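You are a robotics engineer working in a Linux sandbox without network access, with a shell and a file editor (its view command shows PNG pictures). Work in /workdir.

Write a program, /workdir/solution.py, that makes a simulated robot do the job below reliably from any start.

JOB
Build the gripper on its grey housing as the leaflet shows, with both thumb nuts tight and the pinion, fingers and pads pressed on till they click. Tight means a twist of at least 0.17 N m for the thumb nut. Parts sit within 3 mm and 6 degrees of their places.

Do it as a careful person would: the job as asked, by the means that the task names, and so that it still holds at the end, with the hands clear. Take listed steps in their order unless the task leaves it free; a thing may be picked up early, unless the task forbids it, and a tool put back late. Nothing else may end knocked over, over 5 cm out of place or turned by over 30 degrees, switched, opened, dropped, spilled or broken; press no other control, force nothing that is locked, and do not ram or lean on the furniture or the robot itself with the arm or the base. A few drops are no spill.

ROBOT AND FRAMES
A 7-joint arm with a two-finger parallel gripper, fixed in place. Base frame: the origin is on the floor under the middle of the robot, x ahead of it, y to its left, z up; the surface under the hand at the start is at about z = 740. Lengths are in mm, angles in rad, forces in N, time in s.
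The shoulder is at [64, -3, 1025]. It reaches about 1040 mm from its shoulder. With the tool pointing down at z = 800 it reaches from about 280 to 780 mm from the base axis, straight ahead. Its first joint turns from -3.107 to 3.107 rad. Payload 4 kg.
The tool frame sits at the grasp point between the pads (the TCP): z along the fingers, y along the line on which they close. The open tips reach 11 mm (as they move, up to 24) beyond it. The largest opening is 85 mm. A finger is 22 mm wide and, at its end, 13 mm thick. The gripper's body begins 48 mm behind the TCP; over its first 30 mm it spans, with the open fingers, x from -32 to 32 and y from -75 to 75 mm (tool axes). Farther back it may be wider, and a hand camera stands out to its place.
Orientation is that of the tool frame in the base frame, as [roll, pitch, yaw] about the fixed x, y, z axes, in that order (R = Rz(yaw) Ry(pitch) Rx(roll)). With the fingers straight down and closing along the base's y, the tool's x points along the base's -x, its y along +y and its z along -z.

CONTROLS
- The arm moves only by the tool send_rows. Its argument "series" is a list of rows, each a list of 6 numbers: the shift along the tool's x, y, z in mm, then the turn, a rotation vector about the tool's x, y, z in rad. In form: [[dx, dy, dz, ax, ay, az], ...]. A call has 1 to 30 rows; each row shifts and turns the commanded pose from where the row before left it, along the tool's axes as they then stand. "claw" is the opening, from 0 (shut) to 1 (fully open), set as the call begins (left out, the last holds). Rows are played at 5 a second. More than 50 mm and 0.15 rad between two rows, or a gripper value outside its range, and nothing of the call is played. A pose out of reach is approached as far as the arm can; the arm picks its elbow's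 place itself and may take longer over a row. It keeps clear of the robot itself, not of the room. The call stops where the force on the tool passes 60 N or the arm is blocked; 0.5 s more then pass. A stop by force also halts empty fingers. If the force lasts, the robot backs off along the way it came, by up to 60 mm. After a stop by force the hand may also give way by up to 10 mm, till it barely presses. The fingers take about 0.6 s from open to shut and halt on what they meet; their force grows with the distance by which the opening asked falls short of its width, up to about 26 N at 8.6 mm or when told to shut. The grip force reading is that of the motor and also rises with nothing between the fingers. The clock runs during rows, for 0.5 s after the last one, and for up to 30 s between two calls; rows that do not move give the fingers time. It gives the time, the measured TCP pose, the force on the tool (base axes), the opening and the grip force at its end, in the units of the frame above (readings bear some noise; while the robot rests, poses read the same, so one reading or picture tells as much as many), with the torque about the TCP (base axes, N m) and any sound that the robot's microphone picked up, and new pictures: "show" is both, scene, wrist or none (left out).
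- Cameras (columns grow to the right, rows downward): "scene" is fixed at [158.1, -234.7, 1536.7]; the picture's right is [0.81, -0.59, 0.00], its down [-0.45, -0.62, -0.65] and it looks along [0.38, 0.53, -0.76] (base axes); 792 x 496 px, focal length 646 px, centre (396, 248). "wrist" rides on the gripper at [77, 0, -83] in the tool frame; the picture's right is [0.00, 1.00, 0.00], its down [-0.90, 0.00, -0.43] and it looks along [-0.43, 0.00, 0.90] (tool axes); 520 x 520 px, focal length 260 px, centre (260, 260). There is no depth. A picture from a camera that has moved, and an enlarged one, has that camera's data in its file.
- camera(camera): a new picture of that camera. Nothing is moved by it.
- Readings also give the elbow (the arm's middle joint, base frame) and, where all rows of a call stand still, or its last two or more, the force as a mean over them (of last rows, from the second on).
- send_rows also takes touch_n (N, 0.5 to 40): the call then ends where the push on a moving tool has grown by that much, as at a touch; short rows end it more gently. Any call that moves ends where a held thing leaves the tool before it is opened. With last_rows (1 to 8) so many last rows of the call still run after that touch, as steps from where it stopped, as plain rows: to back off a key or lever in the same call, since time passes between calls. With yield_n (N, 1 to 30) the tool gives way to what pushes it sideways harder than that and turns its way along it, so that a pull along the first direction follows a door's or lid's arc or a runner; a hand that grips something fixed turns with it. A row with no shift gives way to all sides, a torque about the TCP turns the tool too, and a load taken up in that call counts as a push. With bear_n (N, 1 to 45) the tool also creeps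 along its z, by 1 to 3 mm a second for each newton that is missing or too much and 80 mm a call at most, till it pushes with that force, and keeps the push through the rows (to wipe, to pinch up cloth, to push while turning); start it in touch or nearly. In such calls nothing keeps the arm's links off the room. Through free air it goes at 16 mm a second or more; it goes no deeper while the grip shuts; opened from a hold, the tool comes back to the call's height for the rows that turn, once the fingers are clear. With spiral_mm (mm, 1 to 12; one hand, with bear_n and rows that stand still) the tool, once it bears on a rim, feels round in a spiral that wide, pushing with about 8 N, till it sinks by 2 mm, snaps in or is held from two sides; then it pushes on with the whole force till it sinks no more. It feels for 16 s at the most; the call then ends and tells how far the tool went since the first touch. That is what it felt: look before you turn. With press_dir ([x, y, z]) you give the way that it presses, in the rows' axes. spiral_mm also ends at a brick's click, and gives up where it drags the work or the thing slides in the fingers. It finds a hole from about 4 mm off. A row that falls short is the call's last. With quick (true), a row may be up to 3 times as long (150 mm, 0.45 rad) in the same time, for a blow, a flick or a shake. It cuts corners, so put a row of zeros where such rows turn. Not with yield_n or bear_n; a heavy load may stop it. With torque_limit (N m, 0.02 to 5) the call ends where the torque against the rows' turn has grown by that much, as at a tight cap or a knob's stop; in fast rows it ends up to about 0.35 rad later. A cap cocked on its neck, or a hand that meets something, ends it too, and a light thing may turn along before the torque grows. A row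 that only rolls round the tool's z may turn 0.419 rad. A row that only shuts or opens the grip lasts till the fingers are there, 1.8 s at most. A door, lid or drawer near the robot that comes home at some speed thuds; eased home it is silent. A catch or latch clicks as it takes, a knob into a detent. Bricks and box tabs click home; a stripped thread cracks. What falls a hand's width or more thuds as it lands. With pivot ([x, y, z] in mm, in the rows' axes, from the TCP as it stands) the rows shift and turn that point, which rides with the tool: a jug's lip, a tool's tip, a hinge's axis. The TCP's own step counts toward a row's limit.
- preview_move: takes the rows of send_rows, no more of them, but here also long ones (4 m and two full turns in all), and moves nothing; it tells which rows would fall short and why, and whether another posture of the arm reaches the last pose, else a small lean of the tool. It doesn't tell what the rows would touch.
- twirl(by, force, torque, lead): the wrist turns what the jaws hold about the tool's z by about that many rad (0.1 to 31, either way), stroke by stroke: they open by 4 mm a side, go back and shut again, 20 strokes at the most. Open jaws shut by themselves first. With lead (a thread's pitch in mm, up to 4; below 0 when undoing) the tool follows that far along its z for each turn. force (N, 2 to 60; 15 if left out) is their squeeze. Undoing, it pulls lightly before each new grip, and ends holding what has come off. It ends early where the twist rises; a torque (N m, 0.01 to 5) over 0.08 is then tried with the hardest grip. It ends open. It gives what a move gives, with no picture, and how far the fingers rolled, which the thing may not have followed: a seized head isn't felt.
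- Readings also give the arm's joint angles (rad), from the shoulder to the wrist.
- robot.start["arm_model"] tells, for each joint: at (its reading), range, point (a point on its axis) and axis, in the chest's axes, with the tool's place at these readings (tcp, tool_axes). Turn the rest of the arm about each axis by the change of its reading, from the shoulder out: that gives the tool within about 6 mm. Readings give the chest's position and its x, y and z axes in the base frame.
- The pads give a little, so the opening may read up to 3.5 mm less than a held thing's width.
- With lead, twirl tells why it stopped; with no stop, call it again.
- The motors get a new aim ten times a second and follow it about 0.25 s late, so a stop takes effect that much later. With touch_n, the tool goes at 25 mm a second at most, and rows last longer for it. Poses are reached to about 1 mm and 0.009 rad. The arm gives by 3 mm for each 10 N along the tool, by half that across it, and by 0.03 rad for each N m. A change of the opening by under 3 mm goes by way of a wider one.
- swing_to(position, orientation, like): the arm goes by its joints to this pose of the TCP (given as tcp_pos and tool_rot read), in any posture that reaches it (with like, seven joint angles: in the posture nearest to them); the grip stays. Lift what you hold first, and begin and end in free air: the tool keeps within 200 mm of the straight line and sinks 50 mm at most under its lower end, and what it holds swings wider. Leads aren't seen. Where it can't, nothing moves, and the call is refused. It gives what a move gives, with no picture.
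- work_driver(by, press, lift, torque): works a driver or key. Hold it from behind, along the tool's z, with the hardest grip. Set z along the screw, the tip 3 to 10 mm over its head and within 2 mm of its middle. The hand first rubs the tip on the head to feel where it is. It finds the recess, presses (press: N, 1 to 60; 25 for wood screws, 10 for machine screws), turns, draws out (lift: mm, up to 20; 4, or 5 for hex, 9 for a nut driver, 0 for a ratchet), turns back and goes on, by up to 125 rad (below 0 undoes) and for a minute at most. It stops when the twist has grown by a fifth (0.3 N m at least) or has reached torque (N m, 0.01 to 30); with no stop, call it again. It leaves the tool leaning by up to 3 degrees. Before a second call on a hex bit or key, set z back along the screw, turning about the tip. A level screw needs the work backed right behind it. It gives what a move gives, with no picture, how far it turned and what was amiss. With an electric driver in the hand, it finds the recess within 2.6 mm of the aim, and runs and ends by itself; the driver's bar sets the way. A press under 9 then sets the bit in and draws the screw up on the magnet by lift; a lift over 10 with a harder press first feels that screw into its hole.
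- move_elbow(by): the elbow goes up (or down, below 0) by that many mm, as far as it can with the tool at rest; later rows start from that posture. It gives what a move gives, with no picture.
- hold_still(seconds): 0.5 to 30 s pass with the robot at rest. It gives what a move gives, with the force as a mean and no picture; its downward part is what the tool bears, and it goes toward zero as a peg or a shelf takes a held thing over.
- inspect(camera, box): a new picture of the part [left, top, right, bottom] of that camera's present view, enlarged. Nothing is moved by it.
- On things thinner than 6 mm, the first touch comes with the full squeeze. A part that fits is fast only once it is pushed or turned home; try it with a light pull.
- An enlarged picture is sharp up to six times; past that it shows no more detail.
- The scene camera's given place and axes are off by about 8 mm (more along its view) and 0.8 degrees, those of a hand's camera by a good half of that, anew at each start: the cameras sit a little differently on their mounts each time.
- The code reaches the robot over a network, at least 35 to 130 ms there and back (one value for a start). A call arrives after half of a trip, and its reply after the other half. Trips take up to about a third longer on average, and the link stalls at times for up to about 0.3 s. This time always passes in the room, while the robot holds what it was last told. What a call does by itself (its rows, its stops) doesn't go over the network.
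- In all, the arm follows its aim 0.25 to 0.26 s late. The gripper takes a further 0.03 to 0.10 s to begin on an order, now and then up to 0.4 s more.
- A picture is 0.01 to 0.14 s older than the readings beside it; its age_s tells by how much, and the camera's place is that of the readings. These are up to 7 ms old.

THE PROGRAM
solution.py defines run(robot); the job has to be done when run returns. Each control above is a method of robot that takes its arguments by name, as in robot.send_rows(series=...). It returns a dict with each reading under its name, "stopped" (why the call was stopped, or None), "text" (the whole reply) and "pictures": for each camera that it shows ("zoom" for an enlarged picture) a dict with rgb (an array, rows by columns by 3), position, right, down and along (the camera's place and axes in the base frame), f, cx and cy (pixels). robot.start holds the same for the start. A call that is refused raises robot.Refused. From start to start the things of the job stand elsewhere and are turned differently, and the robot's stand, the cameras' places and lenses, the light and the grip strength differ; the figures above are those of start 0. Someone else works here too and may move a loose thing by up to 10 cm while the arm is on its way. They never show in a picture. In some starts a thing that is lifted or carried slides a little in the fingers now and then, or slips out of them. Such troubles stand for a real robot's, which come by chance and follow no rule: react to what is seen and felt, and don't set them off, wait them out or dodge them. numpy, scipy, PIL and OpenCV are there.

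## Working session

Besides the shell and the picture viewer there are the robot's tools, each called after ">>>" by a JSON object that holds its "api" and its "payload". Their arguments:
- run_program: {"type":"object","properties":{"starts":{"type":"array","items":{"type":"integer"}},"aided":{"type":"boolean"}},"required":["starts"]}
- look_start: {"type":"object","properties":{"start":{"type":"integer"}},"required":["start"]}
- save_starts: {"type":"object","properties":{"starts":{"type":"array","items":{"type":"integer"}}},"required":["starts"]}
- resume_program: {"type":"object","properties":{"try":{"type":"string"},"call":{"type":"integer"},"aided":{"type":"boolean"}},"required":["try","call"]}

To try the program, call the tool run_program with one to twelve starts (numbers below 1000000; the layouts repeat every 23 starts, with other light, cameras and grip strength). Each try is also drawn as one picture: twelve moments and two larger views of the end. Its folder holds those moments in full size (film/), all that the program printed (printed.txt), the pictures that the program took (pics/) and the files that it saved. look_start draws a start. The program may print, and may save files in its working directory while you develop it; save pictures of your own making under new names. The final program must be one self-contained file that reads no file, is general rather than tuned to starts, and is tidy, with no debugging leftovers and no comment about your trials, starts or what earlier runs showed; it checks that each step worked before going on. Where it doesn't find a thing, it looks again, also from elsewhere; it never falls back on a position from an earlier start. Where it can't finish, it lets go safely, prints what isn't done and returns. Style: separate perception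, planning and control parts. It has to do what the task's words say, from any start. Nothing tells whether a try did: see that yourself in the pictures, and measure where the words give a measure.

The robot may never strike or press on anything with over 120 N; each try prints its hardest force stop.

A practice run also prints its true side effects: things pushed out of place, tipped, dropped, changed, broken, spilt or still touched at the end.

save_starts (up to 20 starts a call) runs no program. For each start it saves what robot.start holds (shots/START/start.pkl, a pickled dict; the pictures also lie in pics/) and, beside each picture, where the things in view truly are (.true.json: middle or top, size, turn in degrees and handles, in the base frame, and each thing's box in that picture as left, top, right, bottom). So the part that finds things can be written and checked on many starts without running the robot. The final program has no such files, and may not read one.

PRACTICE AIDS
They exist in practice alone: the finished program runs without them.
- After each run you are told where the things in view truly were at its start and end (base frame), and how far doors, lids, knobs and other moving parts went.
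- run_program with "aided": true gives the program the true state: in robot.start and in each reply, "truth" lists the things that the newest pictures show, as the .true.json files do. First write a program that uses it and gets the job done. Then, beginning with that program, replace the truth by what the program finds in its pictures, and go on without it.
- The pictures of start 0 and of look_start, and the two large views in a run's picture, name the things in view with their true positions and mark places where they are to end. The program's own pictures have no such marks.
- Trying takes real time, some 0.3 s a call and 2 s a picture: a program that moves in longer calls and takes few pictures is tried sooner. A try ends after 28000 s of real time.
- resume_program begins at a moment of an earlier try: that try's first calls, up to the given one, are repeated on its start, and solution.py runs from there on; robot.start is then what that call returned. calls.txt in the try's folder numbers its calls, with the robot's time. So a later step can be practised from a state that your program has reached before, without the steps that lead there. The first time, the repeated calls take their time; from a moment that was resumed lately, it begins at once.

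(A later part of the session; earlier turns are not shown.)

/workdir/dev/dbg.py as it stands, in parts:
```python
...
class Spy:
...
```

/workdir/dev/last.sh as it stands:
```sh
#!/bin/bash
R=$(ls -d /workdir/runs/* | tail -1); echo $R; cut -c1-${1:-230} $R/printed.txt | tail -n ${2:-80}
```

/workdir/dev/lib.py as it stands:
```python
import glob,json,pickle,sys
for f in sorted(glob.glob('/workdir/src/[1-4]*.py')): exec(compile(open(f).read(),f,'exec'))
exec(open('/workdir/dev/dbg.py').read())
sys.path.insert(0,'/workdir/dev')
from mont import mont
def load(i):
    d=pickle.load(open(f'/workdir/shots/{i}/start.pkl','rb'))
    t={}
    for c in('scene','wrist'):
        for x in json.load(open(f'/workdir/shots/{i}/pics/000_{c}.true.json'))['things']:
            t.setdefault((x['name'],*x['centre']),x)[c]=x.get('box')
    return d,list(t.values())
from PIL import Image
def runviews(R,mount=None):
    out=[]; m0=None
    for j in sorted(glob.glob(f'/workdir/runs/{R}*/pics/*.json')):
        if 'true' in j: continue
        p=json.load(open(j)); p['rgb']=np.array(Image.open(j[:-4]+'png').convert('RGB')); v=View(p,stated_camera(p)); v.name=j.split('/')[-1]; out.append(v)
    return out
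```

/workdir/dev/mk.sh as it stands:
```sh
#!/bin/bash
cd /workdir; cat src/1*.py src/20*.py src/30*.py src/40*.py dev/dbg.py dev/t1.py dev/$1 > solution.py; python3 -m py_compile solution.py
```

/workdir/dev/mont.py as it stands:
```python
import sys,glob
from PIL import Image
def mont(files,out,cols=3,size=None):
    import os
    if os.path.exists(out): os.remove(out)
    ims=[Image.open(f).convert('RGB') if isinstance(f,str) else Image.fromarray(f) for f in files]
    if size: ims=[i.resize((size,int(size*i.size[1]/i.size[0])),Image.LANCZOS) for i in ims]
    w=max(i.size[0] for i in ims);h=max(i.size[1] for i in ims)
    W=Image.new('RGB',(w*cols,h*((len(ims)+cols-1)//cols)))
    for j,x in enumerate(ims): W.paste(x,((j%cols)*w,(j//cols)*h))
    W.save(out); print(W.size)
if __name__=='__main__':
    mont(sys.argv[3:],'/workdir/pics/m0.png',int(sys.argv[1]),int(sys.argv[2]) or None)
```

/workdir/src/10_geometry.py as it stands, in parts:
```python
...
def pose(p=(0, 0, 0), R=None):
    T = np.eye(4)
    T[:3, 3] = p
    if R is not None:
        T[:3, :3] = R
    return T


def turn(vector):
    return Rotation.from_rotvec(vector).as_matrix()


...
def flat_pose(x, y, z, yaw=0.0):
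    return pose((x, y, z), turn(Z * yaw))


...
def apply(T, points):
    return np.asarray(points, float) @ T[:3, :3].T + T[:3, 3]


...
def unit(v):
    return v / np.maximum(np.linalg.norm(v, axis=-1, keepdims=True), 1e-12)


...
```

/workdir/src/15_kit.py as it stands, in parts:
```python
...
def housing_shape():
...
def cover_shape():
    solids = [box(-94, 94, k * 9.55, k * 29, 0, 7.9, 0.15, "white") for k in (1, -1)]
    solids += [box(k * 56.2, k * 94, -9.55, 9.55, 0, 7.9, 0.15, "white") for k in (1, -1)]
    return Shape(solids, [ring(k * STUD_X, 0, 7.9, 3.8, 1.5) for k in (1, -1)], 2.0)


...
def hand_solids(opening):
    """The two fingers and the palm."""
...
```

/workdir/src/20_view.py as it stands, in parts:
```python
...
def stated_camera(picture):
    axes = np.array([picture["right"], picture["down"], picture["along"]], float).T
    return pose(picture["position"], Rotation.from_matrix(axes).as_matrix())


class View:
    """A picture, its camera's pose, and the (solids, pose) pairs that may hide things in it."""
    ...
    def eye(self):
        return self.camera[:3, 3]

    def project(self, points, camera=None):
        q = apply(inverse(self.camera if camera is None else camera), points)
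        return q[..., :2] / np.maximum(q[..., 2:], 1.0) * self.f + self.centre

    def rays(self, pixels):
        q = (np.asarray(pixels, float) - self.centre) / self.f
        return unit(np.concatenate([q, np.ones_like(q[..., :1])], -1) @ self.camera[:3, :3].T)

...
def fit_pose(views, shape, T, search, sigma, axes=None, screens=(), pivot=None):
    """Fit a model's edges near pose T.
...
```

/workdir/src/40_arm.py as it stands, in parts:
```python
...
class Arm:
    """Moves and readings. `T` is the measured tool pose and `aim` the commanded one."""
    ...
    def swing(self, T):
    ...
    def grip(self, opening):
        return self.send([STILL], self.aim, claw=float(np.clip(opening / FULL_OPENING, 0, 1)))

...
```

>>> {"api": "resume_program", "payload": {"try": "013_start17", "call": 181, "aided": true}}

```text
start 17: the program ran to its end; ended at 804 s after 86 calls; force stops 0; side effects: none; picture: runs/016_start17/film.png
truly, at the start (base frame, mm): servo middle [403.0, 338.0, 764.0], turned -83.0 degrees; slotted cover middle [681.0, 214.0, 744.0], turned 98.0 degrees; toothed rack middle [544.0, 413.0, 757.0], turned 98.0 degrees; toothed rack middle [440.0, 27.0, 757.0], turned 14.0 degrees; pinion middle [542.0, 315.0, 749.0], turned 157.0 degrees; gripper finger middle [495.0, 192.0, 783.0], turned 50.0 degrees; rubber pad middle [415.0, 261.0, 752.0], turned 117.0 degrees; thumb nut middle [713.0, -111.0, 747.0], turned -13.0 degrees; gripper finger middle [676.0, 53.0, 783.0], turned -50.0 degrees; sensor pad middle [577.0, 7.0, 752.0], turned 159.0 degrees; thumb nut middle [534.0, -57.0, 747.0], turned -168.0 degrees
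truly, at the end (base frame, mm): servo middle [572.0, 180.0, 790.0], turned -91.0 degrees; slotted cover middle [573.0, 171.0, 819.0], turned 90.0 degrees; toothed rack middle [562.0, 168.0, 821.0], turned -90.0 degrees; toothed rack middle [583.0, 171.0, 821.0], turned 90.0 degrees; pinion middle [572.0, 170.0, 816.0], turned 123.0 degrees; gripper finger middle [573.0, 206.0, 867.0], turned 90.0 degrees; rubber pad middle [573.0, 206.0, 904.0], turned 89.0 degrees; thumb nut middle [572.0, 250.0, 830.0], turned -37.0 degrees; gripper finger middle [572.0, 133.0, 867.0], turned -90.0 degrees; sensor pad middle [572.0, 133.0, 904.0], turned 90.0 degrees; thumb nut middle [572.0, 90.0, 830.0], turned 172.0 degrees; leaflet middle [897.0, 81.0, 873.0], turned -91.0 degrees
6.1
  #62 send_  t=756.4 p=[573.3, 204.4, 993.7] F=[-0.8, -0.6, -1.1] o=26.1
  #63 swing  t=759.8 p=[536.5, 245.0, 1035.1] F=[-0.7, 0.6, 0.5] o=26.1
  #65 swing  t=767.8 p=[567.4, 151.6, 1035.1] F=[0.0, 0.1, -0.8] o=26.1
meas black ([0.79, -0.29, 0.65], [-0.0001, -0.0003, 0.0003]) 0.936046511627907 172
  #67 swing  t=769.6 p=[577.2, 6.8, 964.6] F=[0.3, 0.3, 0.0] o=26.1
  #68 send_ {'claw': 0.35647058823529415} t=770.6 p=[577.1, 7.0, 964.8] F=[0.1, 0.19, 0.12] o=30.0
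  #69 swing  t=772.6 p=[577.2, 7.2, 800.1] F=[-0.2, -0.2, -0.3] o=30.0
yellow ([576.45, 6.37, 740.0], [0.0, 0.0, 2.7745]) 0.9871794871794872
  #71 send_ {'touch_n': 8} t=774.9 p=[575.7, 6.9, 770.1] F=[-0.14, -0.12, 0.07] o=30.0
err ([0.22, -0.89, 0.34], [-0.0036, -0.002, -0.0003])
  #72 send_ {'claw': 0.0} t=775.9 p=[575.7, 6.9, 770.0] F=[-0.04, 0.13, 0.02] o=15.9
  #73 send_  t=778.1 p=[575.5, 6.4, 963.6] F=[-0.04, 0.43, 0.78] o=15.9
inhand yellow ([0.2, 0.64, 0.39], [0.0157, 0.0122, -0.0091]) 0.9692307692307692 0.9736842105263158 130
  #75 swing  t=783.1 p=[572.9, 131.0, 964.1] F=[0.2, -0.6, 0.1] o=15.9
  #76 swing  t=784.1 p=[573.2, 131.0, 944.2] F=[-0.6, 0.2, 0.5] o=15.9
   part off ([-0.27, -0.48, 22.69], [0.0009, -0.0042, 0.0035])
  #77 send_ {'touch_n': 3} t=785.7 p=[572.7, 132.3, 938.3] F=[-0.5, -0.5, 0.1] o=15.9 stopped in row 5: the force on the tool changed by as much as was asked; the commanded pose now lies on the row's line, as far along as the tool got
   part off ([1.03, 0.01, 16.79], [0.0009, -0.0042, 0.0035])
  #78 send_ {'bear_n': 10, 'spiral_mm': 3} t=788.4 p=[572.4, 131.8, 921.9] F=[-0.32, 0.44, 3.26] o=15.9 the tool went since the first touch: [0.0, 0.0, -0.8] heard: snap stopped in row 5: it sank and bears again, or is held from two sides; the commanded pose is now the measured one
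   part off ([0.72, 0.19, 0.39], [-0.0021, -0.0104, 0.0035])
inhand yellowin ([0.13, 0.3, 0.53], [-0.0177, 0.0073, -0.0007]) 0.9147286821705426 0.9292035398230089 129
  #80 send_  t=789.7 p=[572.3, 132.2, 922.2] F=[-0.28, 0.14, -0.68] o=15.9
   part off ([1.09, 0.29, 0.68], [-0.0021, -0.0094, 0.0055])
  #81 send_ {'claw': 0.3094117647058824} t=790.7 p=[572.3, 132.2, 922.2] F=[0.32, -0.22, -0.2] o=26.2
  #82 send_  t=791.9 p=[573.7, 132.8, 993.3] F=[-0.7, -0.6, -0.4] o=26.2
  #83 swing  t=795.4 p=[536.2, 170.6, 1034.7] F=[0.5, 1.0, -0.3] o=26.2
  #85 swing  t=803.4 p=[567.5, 77.8, 1034.5] F=[0.7, 0.3, -1.0] o=26.2
meas yellow ([1.6, -0.06, 0.95], [-0.0003, 0.0005, 0.005]) 0.7925531914893617 188
```

```bash
cd /workdir; dev/last.sh 330 400 | grep -v -e 'swing.*[0-9]$' 
```

```text
/workdir/runs/016_start17
  #1 send_  t=630.5 p=[571.6, 132.7, 1018.4] F=[-0.4, -0.4, -0.6] o=16.0
  #3 send_ {'claw': 1.0} t=636.5 p=[519.8, 230.3, 960.0] F=[0.06, -0.16, 0.17] o=85.3
  #6 send_ {'claw': 0.23529411764705882} t=643.1 p=[519.8, 229.5, 960.3] F=[0.06, -0.31, -0.16] o=20.4
  #9 send_ {'claw': 0.5882352941176471} t=649.5 p=[520.1, 229.9, 960.3] F=[0.13, -0.09, 0.06] o=50.2
meas bluefinger ([-0.63, 0.47, 1.11], [-0.0021, -0.0002, 0.002]) 0.940677966101695 236
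meas redpost ([2.16, 0.08, 0.94], [0.0008, 0.0038, -0.0029]) 0.7934782608695652 92
  #20 send_ {'claw': 0.23529411764705882} t=691.3 p=[495.2, 192.4, 960.1] F=[-0.16, 0.24, -0.24] o=20.6
red ([494.06, 192.79, 740.0], [0.0, 0.0, 0.8665]) 0.9363636363636364
  #23 send_ {'touch_n': 8} t=695.3 p=[494.9, 192.3, 825.0] F=[0.21, -0.01, 0.14] o=20.6
err ([0.96, -0.17, -0.56], [-0.0004, 0.0, 0.0007])
  #24 send_ {'claw': 0.0} t=696.3 p=[495.0, 192.3, 825.2] F=[-0.15, -0.21, 0.17] o=6.0
  #25 send_  t=698.1 p=[494.9, 192.5, 960.7] F=[-0.16, -0.02, 0.43] o=6.0
inhand red ([-0.06, -0.35, -0.02], [-0.01, 0.0038, -0.0001]) 0.8380952380952381 0.8125 210
   part off ([-0.46, 0.11, 16.47], [0.0008, 0.005, -0.0027])
  #29 send_ {'touch_n': 3} t=703.6 p=[574.0, 204.1, 923.0] F=[-0.5, 0.5, 0.9] o=6.0 stopped in row 4: the force on the tool changed by as much as was asked; the commanded pose now lies on the row's line, as far along as the tool got
   part off ([-0.37, -0.19, 12.77], [0.0008, 0.005, -0.0027])
  #30 send_ {'bear_n': 10, 'spiral_mm': 3} t=708.0 p=[572.8, 206.0, 909.6] F=[-0.24, -0.26, 5.9] o=6.0 the tool went since the first touch: [-1.2, 1.7, -13.2] heard: snap stopped in row 5: it sank and bears again, or is held from two sides; the commanded pose is now the measured one
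   part off ([1.57, 1.37, -0.63], [0.0048, 0.0038, -0.0027])
inhand redin ([0.07, -0.64, 0.25], [-0.0261, -0.0003, 0.0002]) 0.7457627118644068 0.7321428571428571 236
  #32 send_  t=709.4 p=[572.8, 206.0, 910.1] F=[-0.09, -0.14, -1.16] o=6.0
   part off ([1.58, 1.46, -0.13], [0.0058, 0.0038, -0.0027])
  #33 send_  t=710.8 p=[573.8, 206.2, 914.4] F=[-0.56, -0.05, -2.78] o=6.0 heard: pop
   part off ([1.97, 0.37, 4.17], [0.0048, 0.0018, -0.0027])
  #34 send_  t=712.1 p=[573.7, 205.2, 911.0] F=[-0.15, -0.01, -0.09] o=6.0
   part off ([0.78, 0.55, 0.77], [0.0058, 0.0038, -0.0027])
  #35 send_ {'claw': 0.18823529411764706} t=713.1 p=[573.7, 205.2, 911.1] F=[0.04, -0.11, -0.15] o=16.0
  #36 send_  t=714.3 p=[573.2, 205.3, 980.5] F=[-0.8, -0.1, 0.2] o=16.0
  #37 send_  t=715.1 p=[573.6, 204.4, 1011.9] F=[0.0, 0.1, -0.1] o=16.0
meas redfinger ([0.5, 0.76, 1.01], [-0.0006, -0.001, -0.0052]) 0.8433734939759037 249
  #43 send_ {'claw': 0.35647058823529415} t=732.3 p=[415.1, 260.7, 965.3] F=[-0.15, -0.19, 0.03] o=30.0
black ([414.72, 261.09, 740.0], [-0.0, 0.0, 2.0424]) 0.8986486486486487
  #46 send_ {'touch_n': 8} t=736.7 p=[415.4, 260.6, 770.8] F=[-0.17, -0.02, -0.27] o=30.0
err ([0.38, 0.75, -0.36], [-0.0004, 0.0, -0.0014])
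  #47 send_ {'claw': 0.0} t=737.7 p=[415.4, 260.6, 770.8] F=[0.02, 0.21, 0.18] o=15.9
  #48 send_  t=739.7 p=[415.1, 260.8, 965.5] F=[-0.55, -0.37, 0.79] o=15.9
inhand black ([0.2, -0.09, 0.26], [-0.0261, 0.0054, -0.0074]) 0.9186991869918699 0.9065420560747663 123
   part off ([0.17, -0.14, 22.66], [0.0021, -0.0012, -0.0015])
  #52 send_ {'touch_n': 3} t=745.7 p=[573.1, 205.4, 924.0] F=[0.3, -0.8, 1.0] o=15.9 heard: snap stopped in row 12: the force on the tool changed by as much as was asked; the commanded pose now lies on the row's line, as far along as the tool got
   part off ([0.31, -0.0, 0.96], [0.0031, -0.0012, -0.0015])
  #53 send_  t=746.9 p=[573.0, 205.4, 923.9] F=[-0.34, -0.32, 2.31] o=15.9
   part off ([0.31, 0.1, 0.86], [0.0031, -0.0012, -0.0015])
  #54 send_  t=748.1 p=[572.7, 205.4, 922.6] F=[-0.71, 0.32, 3.74] o=15.9
   part off ([0.3, 0.4, -0.44], [0.0031, -0.0012, -0.0015])
  #55 send_  t=749.3 p=[572.8, 205.5, 922.5] F=[-0.58, 0.09, 5.25] o=15.9
   part off ([0.4, 0.27, -0.54], [0.0021, -0.0012, -0.0015])
  #56 send_  t=750.5 p=[572.9, 205.6, 922.5] F=[-0.71, -0.17, 6.73] o=15.9
   part off ([0.5, 0.2, -0.54], [0.0031, -0.0012, -0.0015])
  #57 send_  t=751.6 p=[572.9, 205.7, 922.4] F=[-1.23, -0.47, 8.61] o=15.9
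   part off ([0.6, 0.2, -0.64], [0.0031, -0.0012, -0.0015])
  #58 send_  t=752.8 p=[573.1, 205.9, 922.3] F=[-2.06, -0.73, 11.07] o=15.9
   part off ([0.81, 0.0, -0.75], [0.0031, -0.0012, -0.0015])
inhand blackin ([0.18, -0.05, 0.27], [-0.0224, 0.0032, -0.0049]) 0.8943089430894309 0.897196261682243 123
  #60 send_  t=754.2 p=[572.8, 205.8, 922.7] F=[-0.4, -0.2, 1.35] o=15.9
   part off ([0.7, 0.3, -0.35], [0.0031, -0.0012, -0.0015])
  #61 send_ {'claw': 0.3094117647058824} t=755.2 p=[573.7, 206.1, 922.7] F=[-0.13, -0.24, 0.07] o=26.1
  #62 send_  t=756.4 p=[573.3, 204.4, 993.7] F=[-0.8, -0.6, -1.1] o=26.1
meas black ([0.79, -0.29, 0.65], [-0.0001, -0.0003, 0.0003]) 0.936046511627907 172
  #68 send_ {'claw': 0.35647058823529415} t=770.6 p=[577.1, 7.0, 964.8] F=[0.1, 0.19, 0.12] o=30.0
yellow ([576.45, 6.37, 740.0], [0.0, 0.0, 2.7745]) 0.9871794871794872
  #71 send_ {'touch_n': 8} t=774.9 p=[575.7, 6.9, 770.1] F=[-0.14, -0.12, 0.07] o=30.0
err ([0.22, -0.89, 0.34], [-0.0036, -0.002, -0.0003])
  #72 send_ {'claw': 0.0} t=775.9 p=[575.7, 6.9, 770.0] F=[-0.04, 0.13, 0.02] o=15.9
  #73 send_  t=778.1 p=[575.5, 6.4, 963.6] F=[-0.04, 0.43, 0.78] o=15.9
inhand yellow ([0.2, 0.64, 0.39], [0.0157, 0.0122, -0.0091]) 0.9692307692307692 0.9736842105263158 130
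   part off ([-0.27, -0.48, 22.69], [0.0009, -0.0042, 0.0035])
  #77 send_ {'touch_n': 3} t=785.7 p=[572.7, 132.3, 938.3] F=[-0.5, -0.5, 0.1] o=15.9 stopped in row 5: the force on the tool changed by as much as was asked; the commanded pose now lies on the row's line, as far along as the tool got
   part off ([1.03, 0.01, 16.79], [0.0009, -0.0042, 0.0035])
  #78 send_ {'bear_n': 10, 'spiral_mm': 3} t=788.4 p=[572.4, 131.8, 921.9] F=[-0.32, 0.44, 3.26] o=15.9 the tool went since the first touch: [0.0, 0.0, -0.8] heard: snap stopped in row 5: it sank and bears again, or is held from two sides; the commanded pose is now the measured one
   part off ([0.72, 0.19, 0.39], [-0.0021, -0.0104, 0.0035])
inhand yellowin ([0.13, 0.3, 0.53], [-0.0177, 0.0073, -0.0007]) 0.9147286821705426 0.9292035398230089 129
  #80 send_  t=789.7 p=[572.3, 132.2, 922.2] F=[-0.28, 0.14, -0.68] o=15.9
   part off ([1.09, 0.29, 0.68], [-0.0021, -0.0094, 0.0055])
  #81 send_ {'claw': 0.3094117647058824} t=790.7 p=[572.3, 132.2, 922.2] F=[0.32, -0.22, -0.2] o=26.2
  #82 send_  t=791.9 p=[573.7, 132.8, 993.3] F=[-0.7, -0.6, -0.4] o=26.2
meas yellow ([1.6, -0.06, 0.95], [-0.0003, 0.0005, 0.005]) 0.7925531914893617 188
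```

```bash
cd /workdir/dev; cat > a2.py <<'EOF'
from lib import *
out=pickle.load(open(glob.glob('/workdir/runs/016*/hand.pkl')[0],'rb'))
H=flat_pose(571.78,170.14,740.3,-1.5716); hs=housing_shape(); ims=[]
for p,T,o in out:
    v=View(p,stated_camera(p))
    Hs=flat_pose(600.07,162.54,740,-1.5618)
    f=fit_pose([v],hs,Hs,(4,4,0,0,0,0),(20,20,20,.03,.03,.03),screens=[(cover_shape().solids,Hs@pose((0,0,74.3)))])
    c=apply(H,hs.middle); d=apply(f.T,hs.middle)
    a,b=unit(c-v.eye),unit(d-v.eye)
    v.camera=pose(v.eye,turn(np.cross(b,a))@v.camera[:3,:3])
    im=cv2.resize(np.clip(v.rgb*1.5,0,255).astype(np.uint8),None,fx=1.6,fy=1.6,interpolation=cv2.INTER_CUBIC)
    for s in hand_solids(o):
        px=(v.project(apply(T,s.corners))+.5)*1.6; cv2.polylines(im,[cv2.convexHull(px.astype(np.int32))],True,(255,255,0),1)
    ims.append(im)
mont(ims,'/workdir/pics/m0.png',3,660)
EOF
python3 a2.py
```

```text
(1980, 413)
```

View /workdir/pics/m0.png

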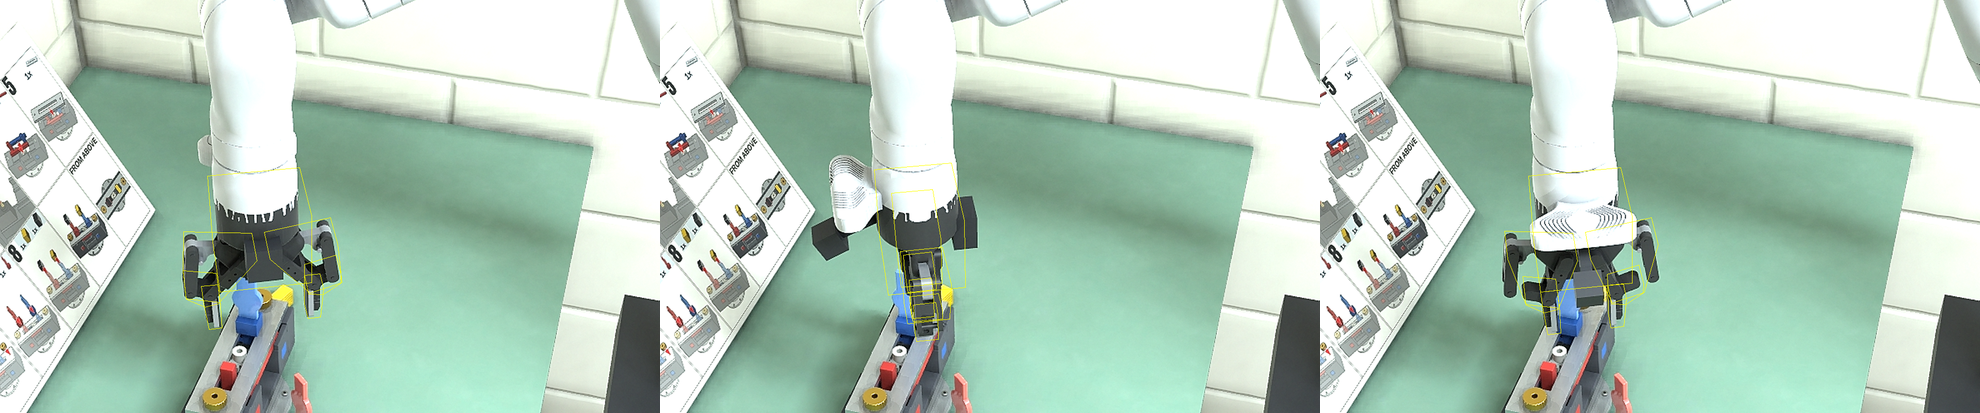

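```bash
cd /workdir; cat > dev/e9.py <<'EOF'
def run(robot):
    robot=Spy(robot); a=Arm(robot); p=robot.start['pictures']['scene']; v=View(p,stated_camera(p)); out=[]
    c=v.eye+v.rays(v.centre+(0,-60))*(v.eye[2]-1080)/-v.rays(v.centre+(0,-60))[2]; print(c,v.eye)
    d=unit(v.eye-c); z=unit(-Z+d*d[2]); s=np.cross(d,z)
    for R,o in (((s,d,z),20),((-d,s,z),85),((-d,s,z),20),((d,-s,z),50)):
        T=pose(c+z*90,np.array(R).T)
        try: a.swing(T)
        except robot.Refused as e: print(e); continue
        a.grip(o); px=v.project(c); h=170*v.f/np.linalg.norm(c-v.eye)
        p=robot.inspect(camera='scene',box=[int(x) for x in (px[0]-h*1.2,max(0,px[1]-h),px[0]+h*1.2,px[1]+h)])['pictures']['zoom']; out.append((p,a.T,a.opening))
    pickle.dump(out,open('hand.pkl','wb'))
EOF
dev/mk.sh e9.py
```

```text
(no output)
```

>>> {"api": "run_program", "payload": {"starts": [17], "aided": true}}

```text
start 17: the program ran to its end; ended at 37 s after 12 calls; force stops 0; side effects: none; picture: runs/017_start17/film.png
truly, at the start (base frame, mm): servo middle [403.0, 338.0, 764.0], turned -83.0 degrees; slotted cover middle [681.0, 214.0, 744.0], turned 98.0 degrees; toothed rack middle [544.0, 413.0, 757.0], turned 98.0 degrees; toothed rack middle [440.0, 27.0, 757.0], turned 14.0 degrees; pinion middle [542.0, 315.0, 749.0], turned 157.0 degrees; gripper finger middle [495.0, 192.0, 783.0], turned 50.0 degrees; rubber pad middle [415.0, 261.0, 752.0], turned 117.0 degrees; thumb nut middle [713.0, -111.0, 747.0], turned -13.0 degrees; gripper finger middle [676.0, 53.0, 783.0], turned -50.0 degrees; sensor pad middle [577.0, 7.0, 752.0], turned 159.0 degrees; thumb nut middle [534.0, -57.0, 747.0], turned -168.0 degrees
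truly, at the end (base frame, mm): servo middle [403.0, 338.0, 764.0], turned -83.0 degrees; slotted cover middle [681.0, 214.0, 744.0], turned 98.0 degrees; toothed rack middle [544.0, 413.0, 757.0], turned 98.0 degrees; toothed rack middle [440.0, 27.0, 757.0], turned 14.0 degrees; pinion middle [542.0, 315.0, 749.0], turned 157.0 degrees; gripper finger middle [495.0, 192.0, 783.0], turned 50.0 degrees; rubber pad middle [415.0, 261.0, 752.0], turned 117.0 degrees; thumb nut middle [713.0, -111.0, 747.0], turned -13.0 degrees; gripper finger middle [676.0, 53.0, 783.0], turned -50.0 degrees; sensor pad middle [577.0, 7.0, 752.0], turned 159.0 degrees
[ 454.90301997  257.45891112 1080.        ] [ 237.3 1029.2 1762.7]
  #1 swing  t=15.8 p=[438.6, 313.8, 1011.5] F=[-0.8, 0.1, -0.9] o=85.4
  #2 send_ {'claw': 0.23529411764705882} t=17.0 p=[438.5, 313.8, 1011.8] F=[-0.12, -0.11, -0.11] o=20.5
  #4 swing  t=22.4 p=[438.9, 314.0, 1011.4] F=[0.6, -0.1, 0.2] o=20.5
  #5 send_ {'claw': 1.0} t=23.6 p=[438.8, 313.9, 1011.3] F=[-0.11, -0.2, 0.18] o=85.0
  #7 swing  t=24.4 p=[438.8, 313.9, 1011.4] F=[-0.2, 0.1, 0.6] o=85.0
  #8 send_ {'claw': 0.23529411764705882} t=25.6 p=[439.1, 312.8, 1011.4] F=[-0.09, -0.11, -0.14] o=19.9
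  #10 swing  t=35.6 p=[439.0, 313.3, 1011.2] F=[1.1, 0.1, 0.7] o=19.9
  #11 send_ {'claw': 0.5882352941176471} t=36.5 p=[439.0, 313.3, 1011.3] F=[0.19, -0.27, 0.05] o=50.6
```

```bash
cd /workdir/dev; cat > a2.py <<'EOF'
from lib import *
out=pickle.load(open(glob.glob('/workdir/runs/017*/hand.pkl')[0],'rb'))
H=flat_pose(571.78,170.14,740.3,-1.5716); hs=housing_shape(); ims=[]
for p,T,o in out:
    v=View(p,stated_camera(p))
    c=apply(H,hs.middle); d=apply(flat_pose(600.07,162.54,740,-1.5618),hs.middle)
    a,b=unit(c-v.eye),unit(d-v.eye)
    v.camera=pose(v.eye,turn(np.cross(b,a)*.85)@v.camera[:3,:3])
    im=cv2.resize(np.clip(np.sqrt(v.rgb/255.)*270,0,255).astype(np.uint8),None,fx=1.3,fy=1.3,interpolation=cv2.INTER_CUBIC)
    P=lambda x:((v.project(apply(T,x))+.5)*1.3).astype(np.int32)
    for s in hand_solids(o): cv2.polylines(im,[cv2.convexHull(P(s.corners))],True,(255,255,0),1)
    side=abs(unit(v.eye-T[:3,3])@T[:3,1])>.7; ax=X if side else Y
    for u in range(-120,121,20):
        for z in range(-240,41,20): cv2.circle(im,tuple(P(ax*u+Z*z).tolist()),3 if u==0 or z%100==0 else 1,(255,0,0),-1)
    ims.append(im)
mont(ims,'/workdir/pics/m0.png',2,None)
EOF
python3 a2.py
```

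```text
(2060, 1290)
```

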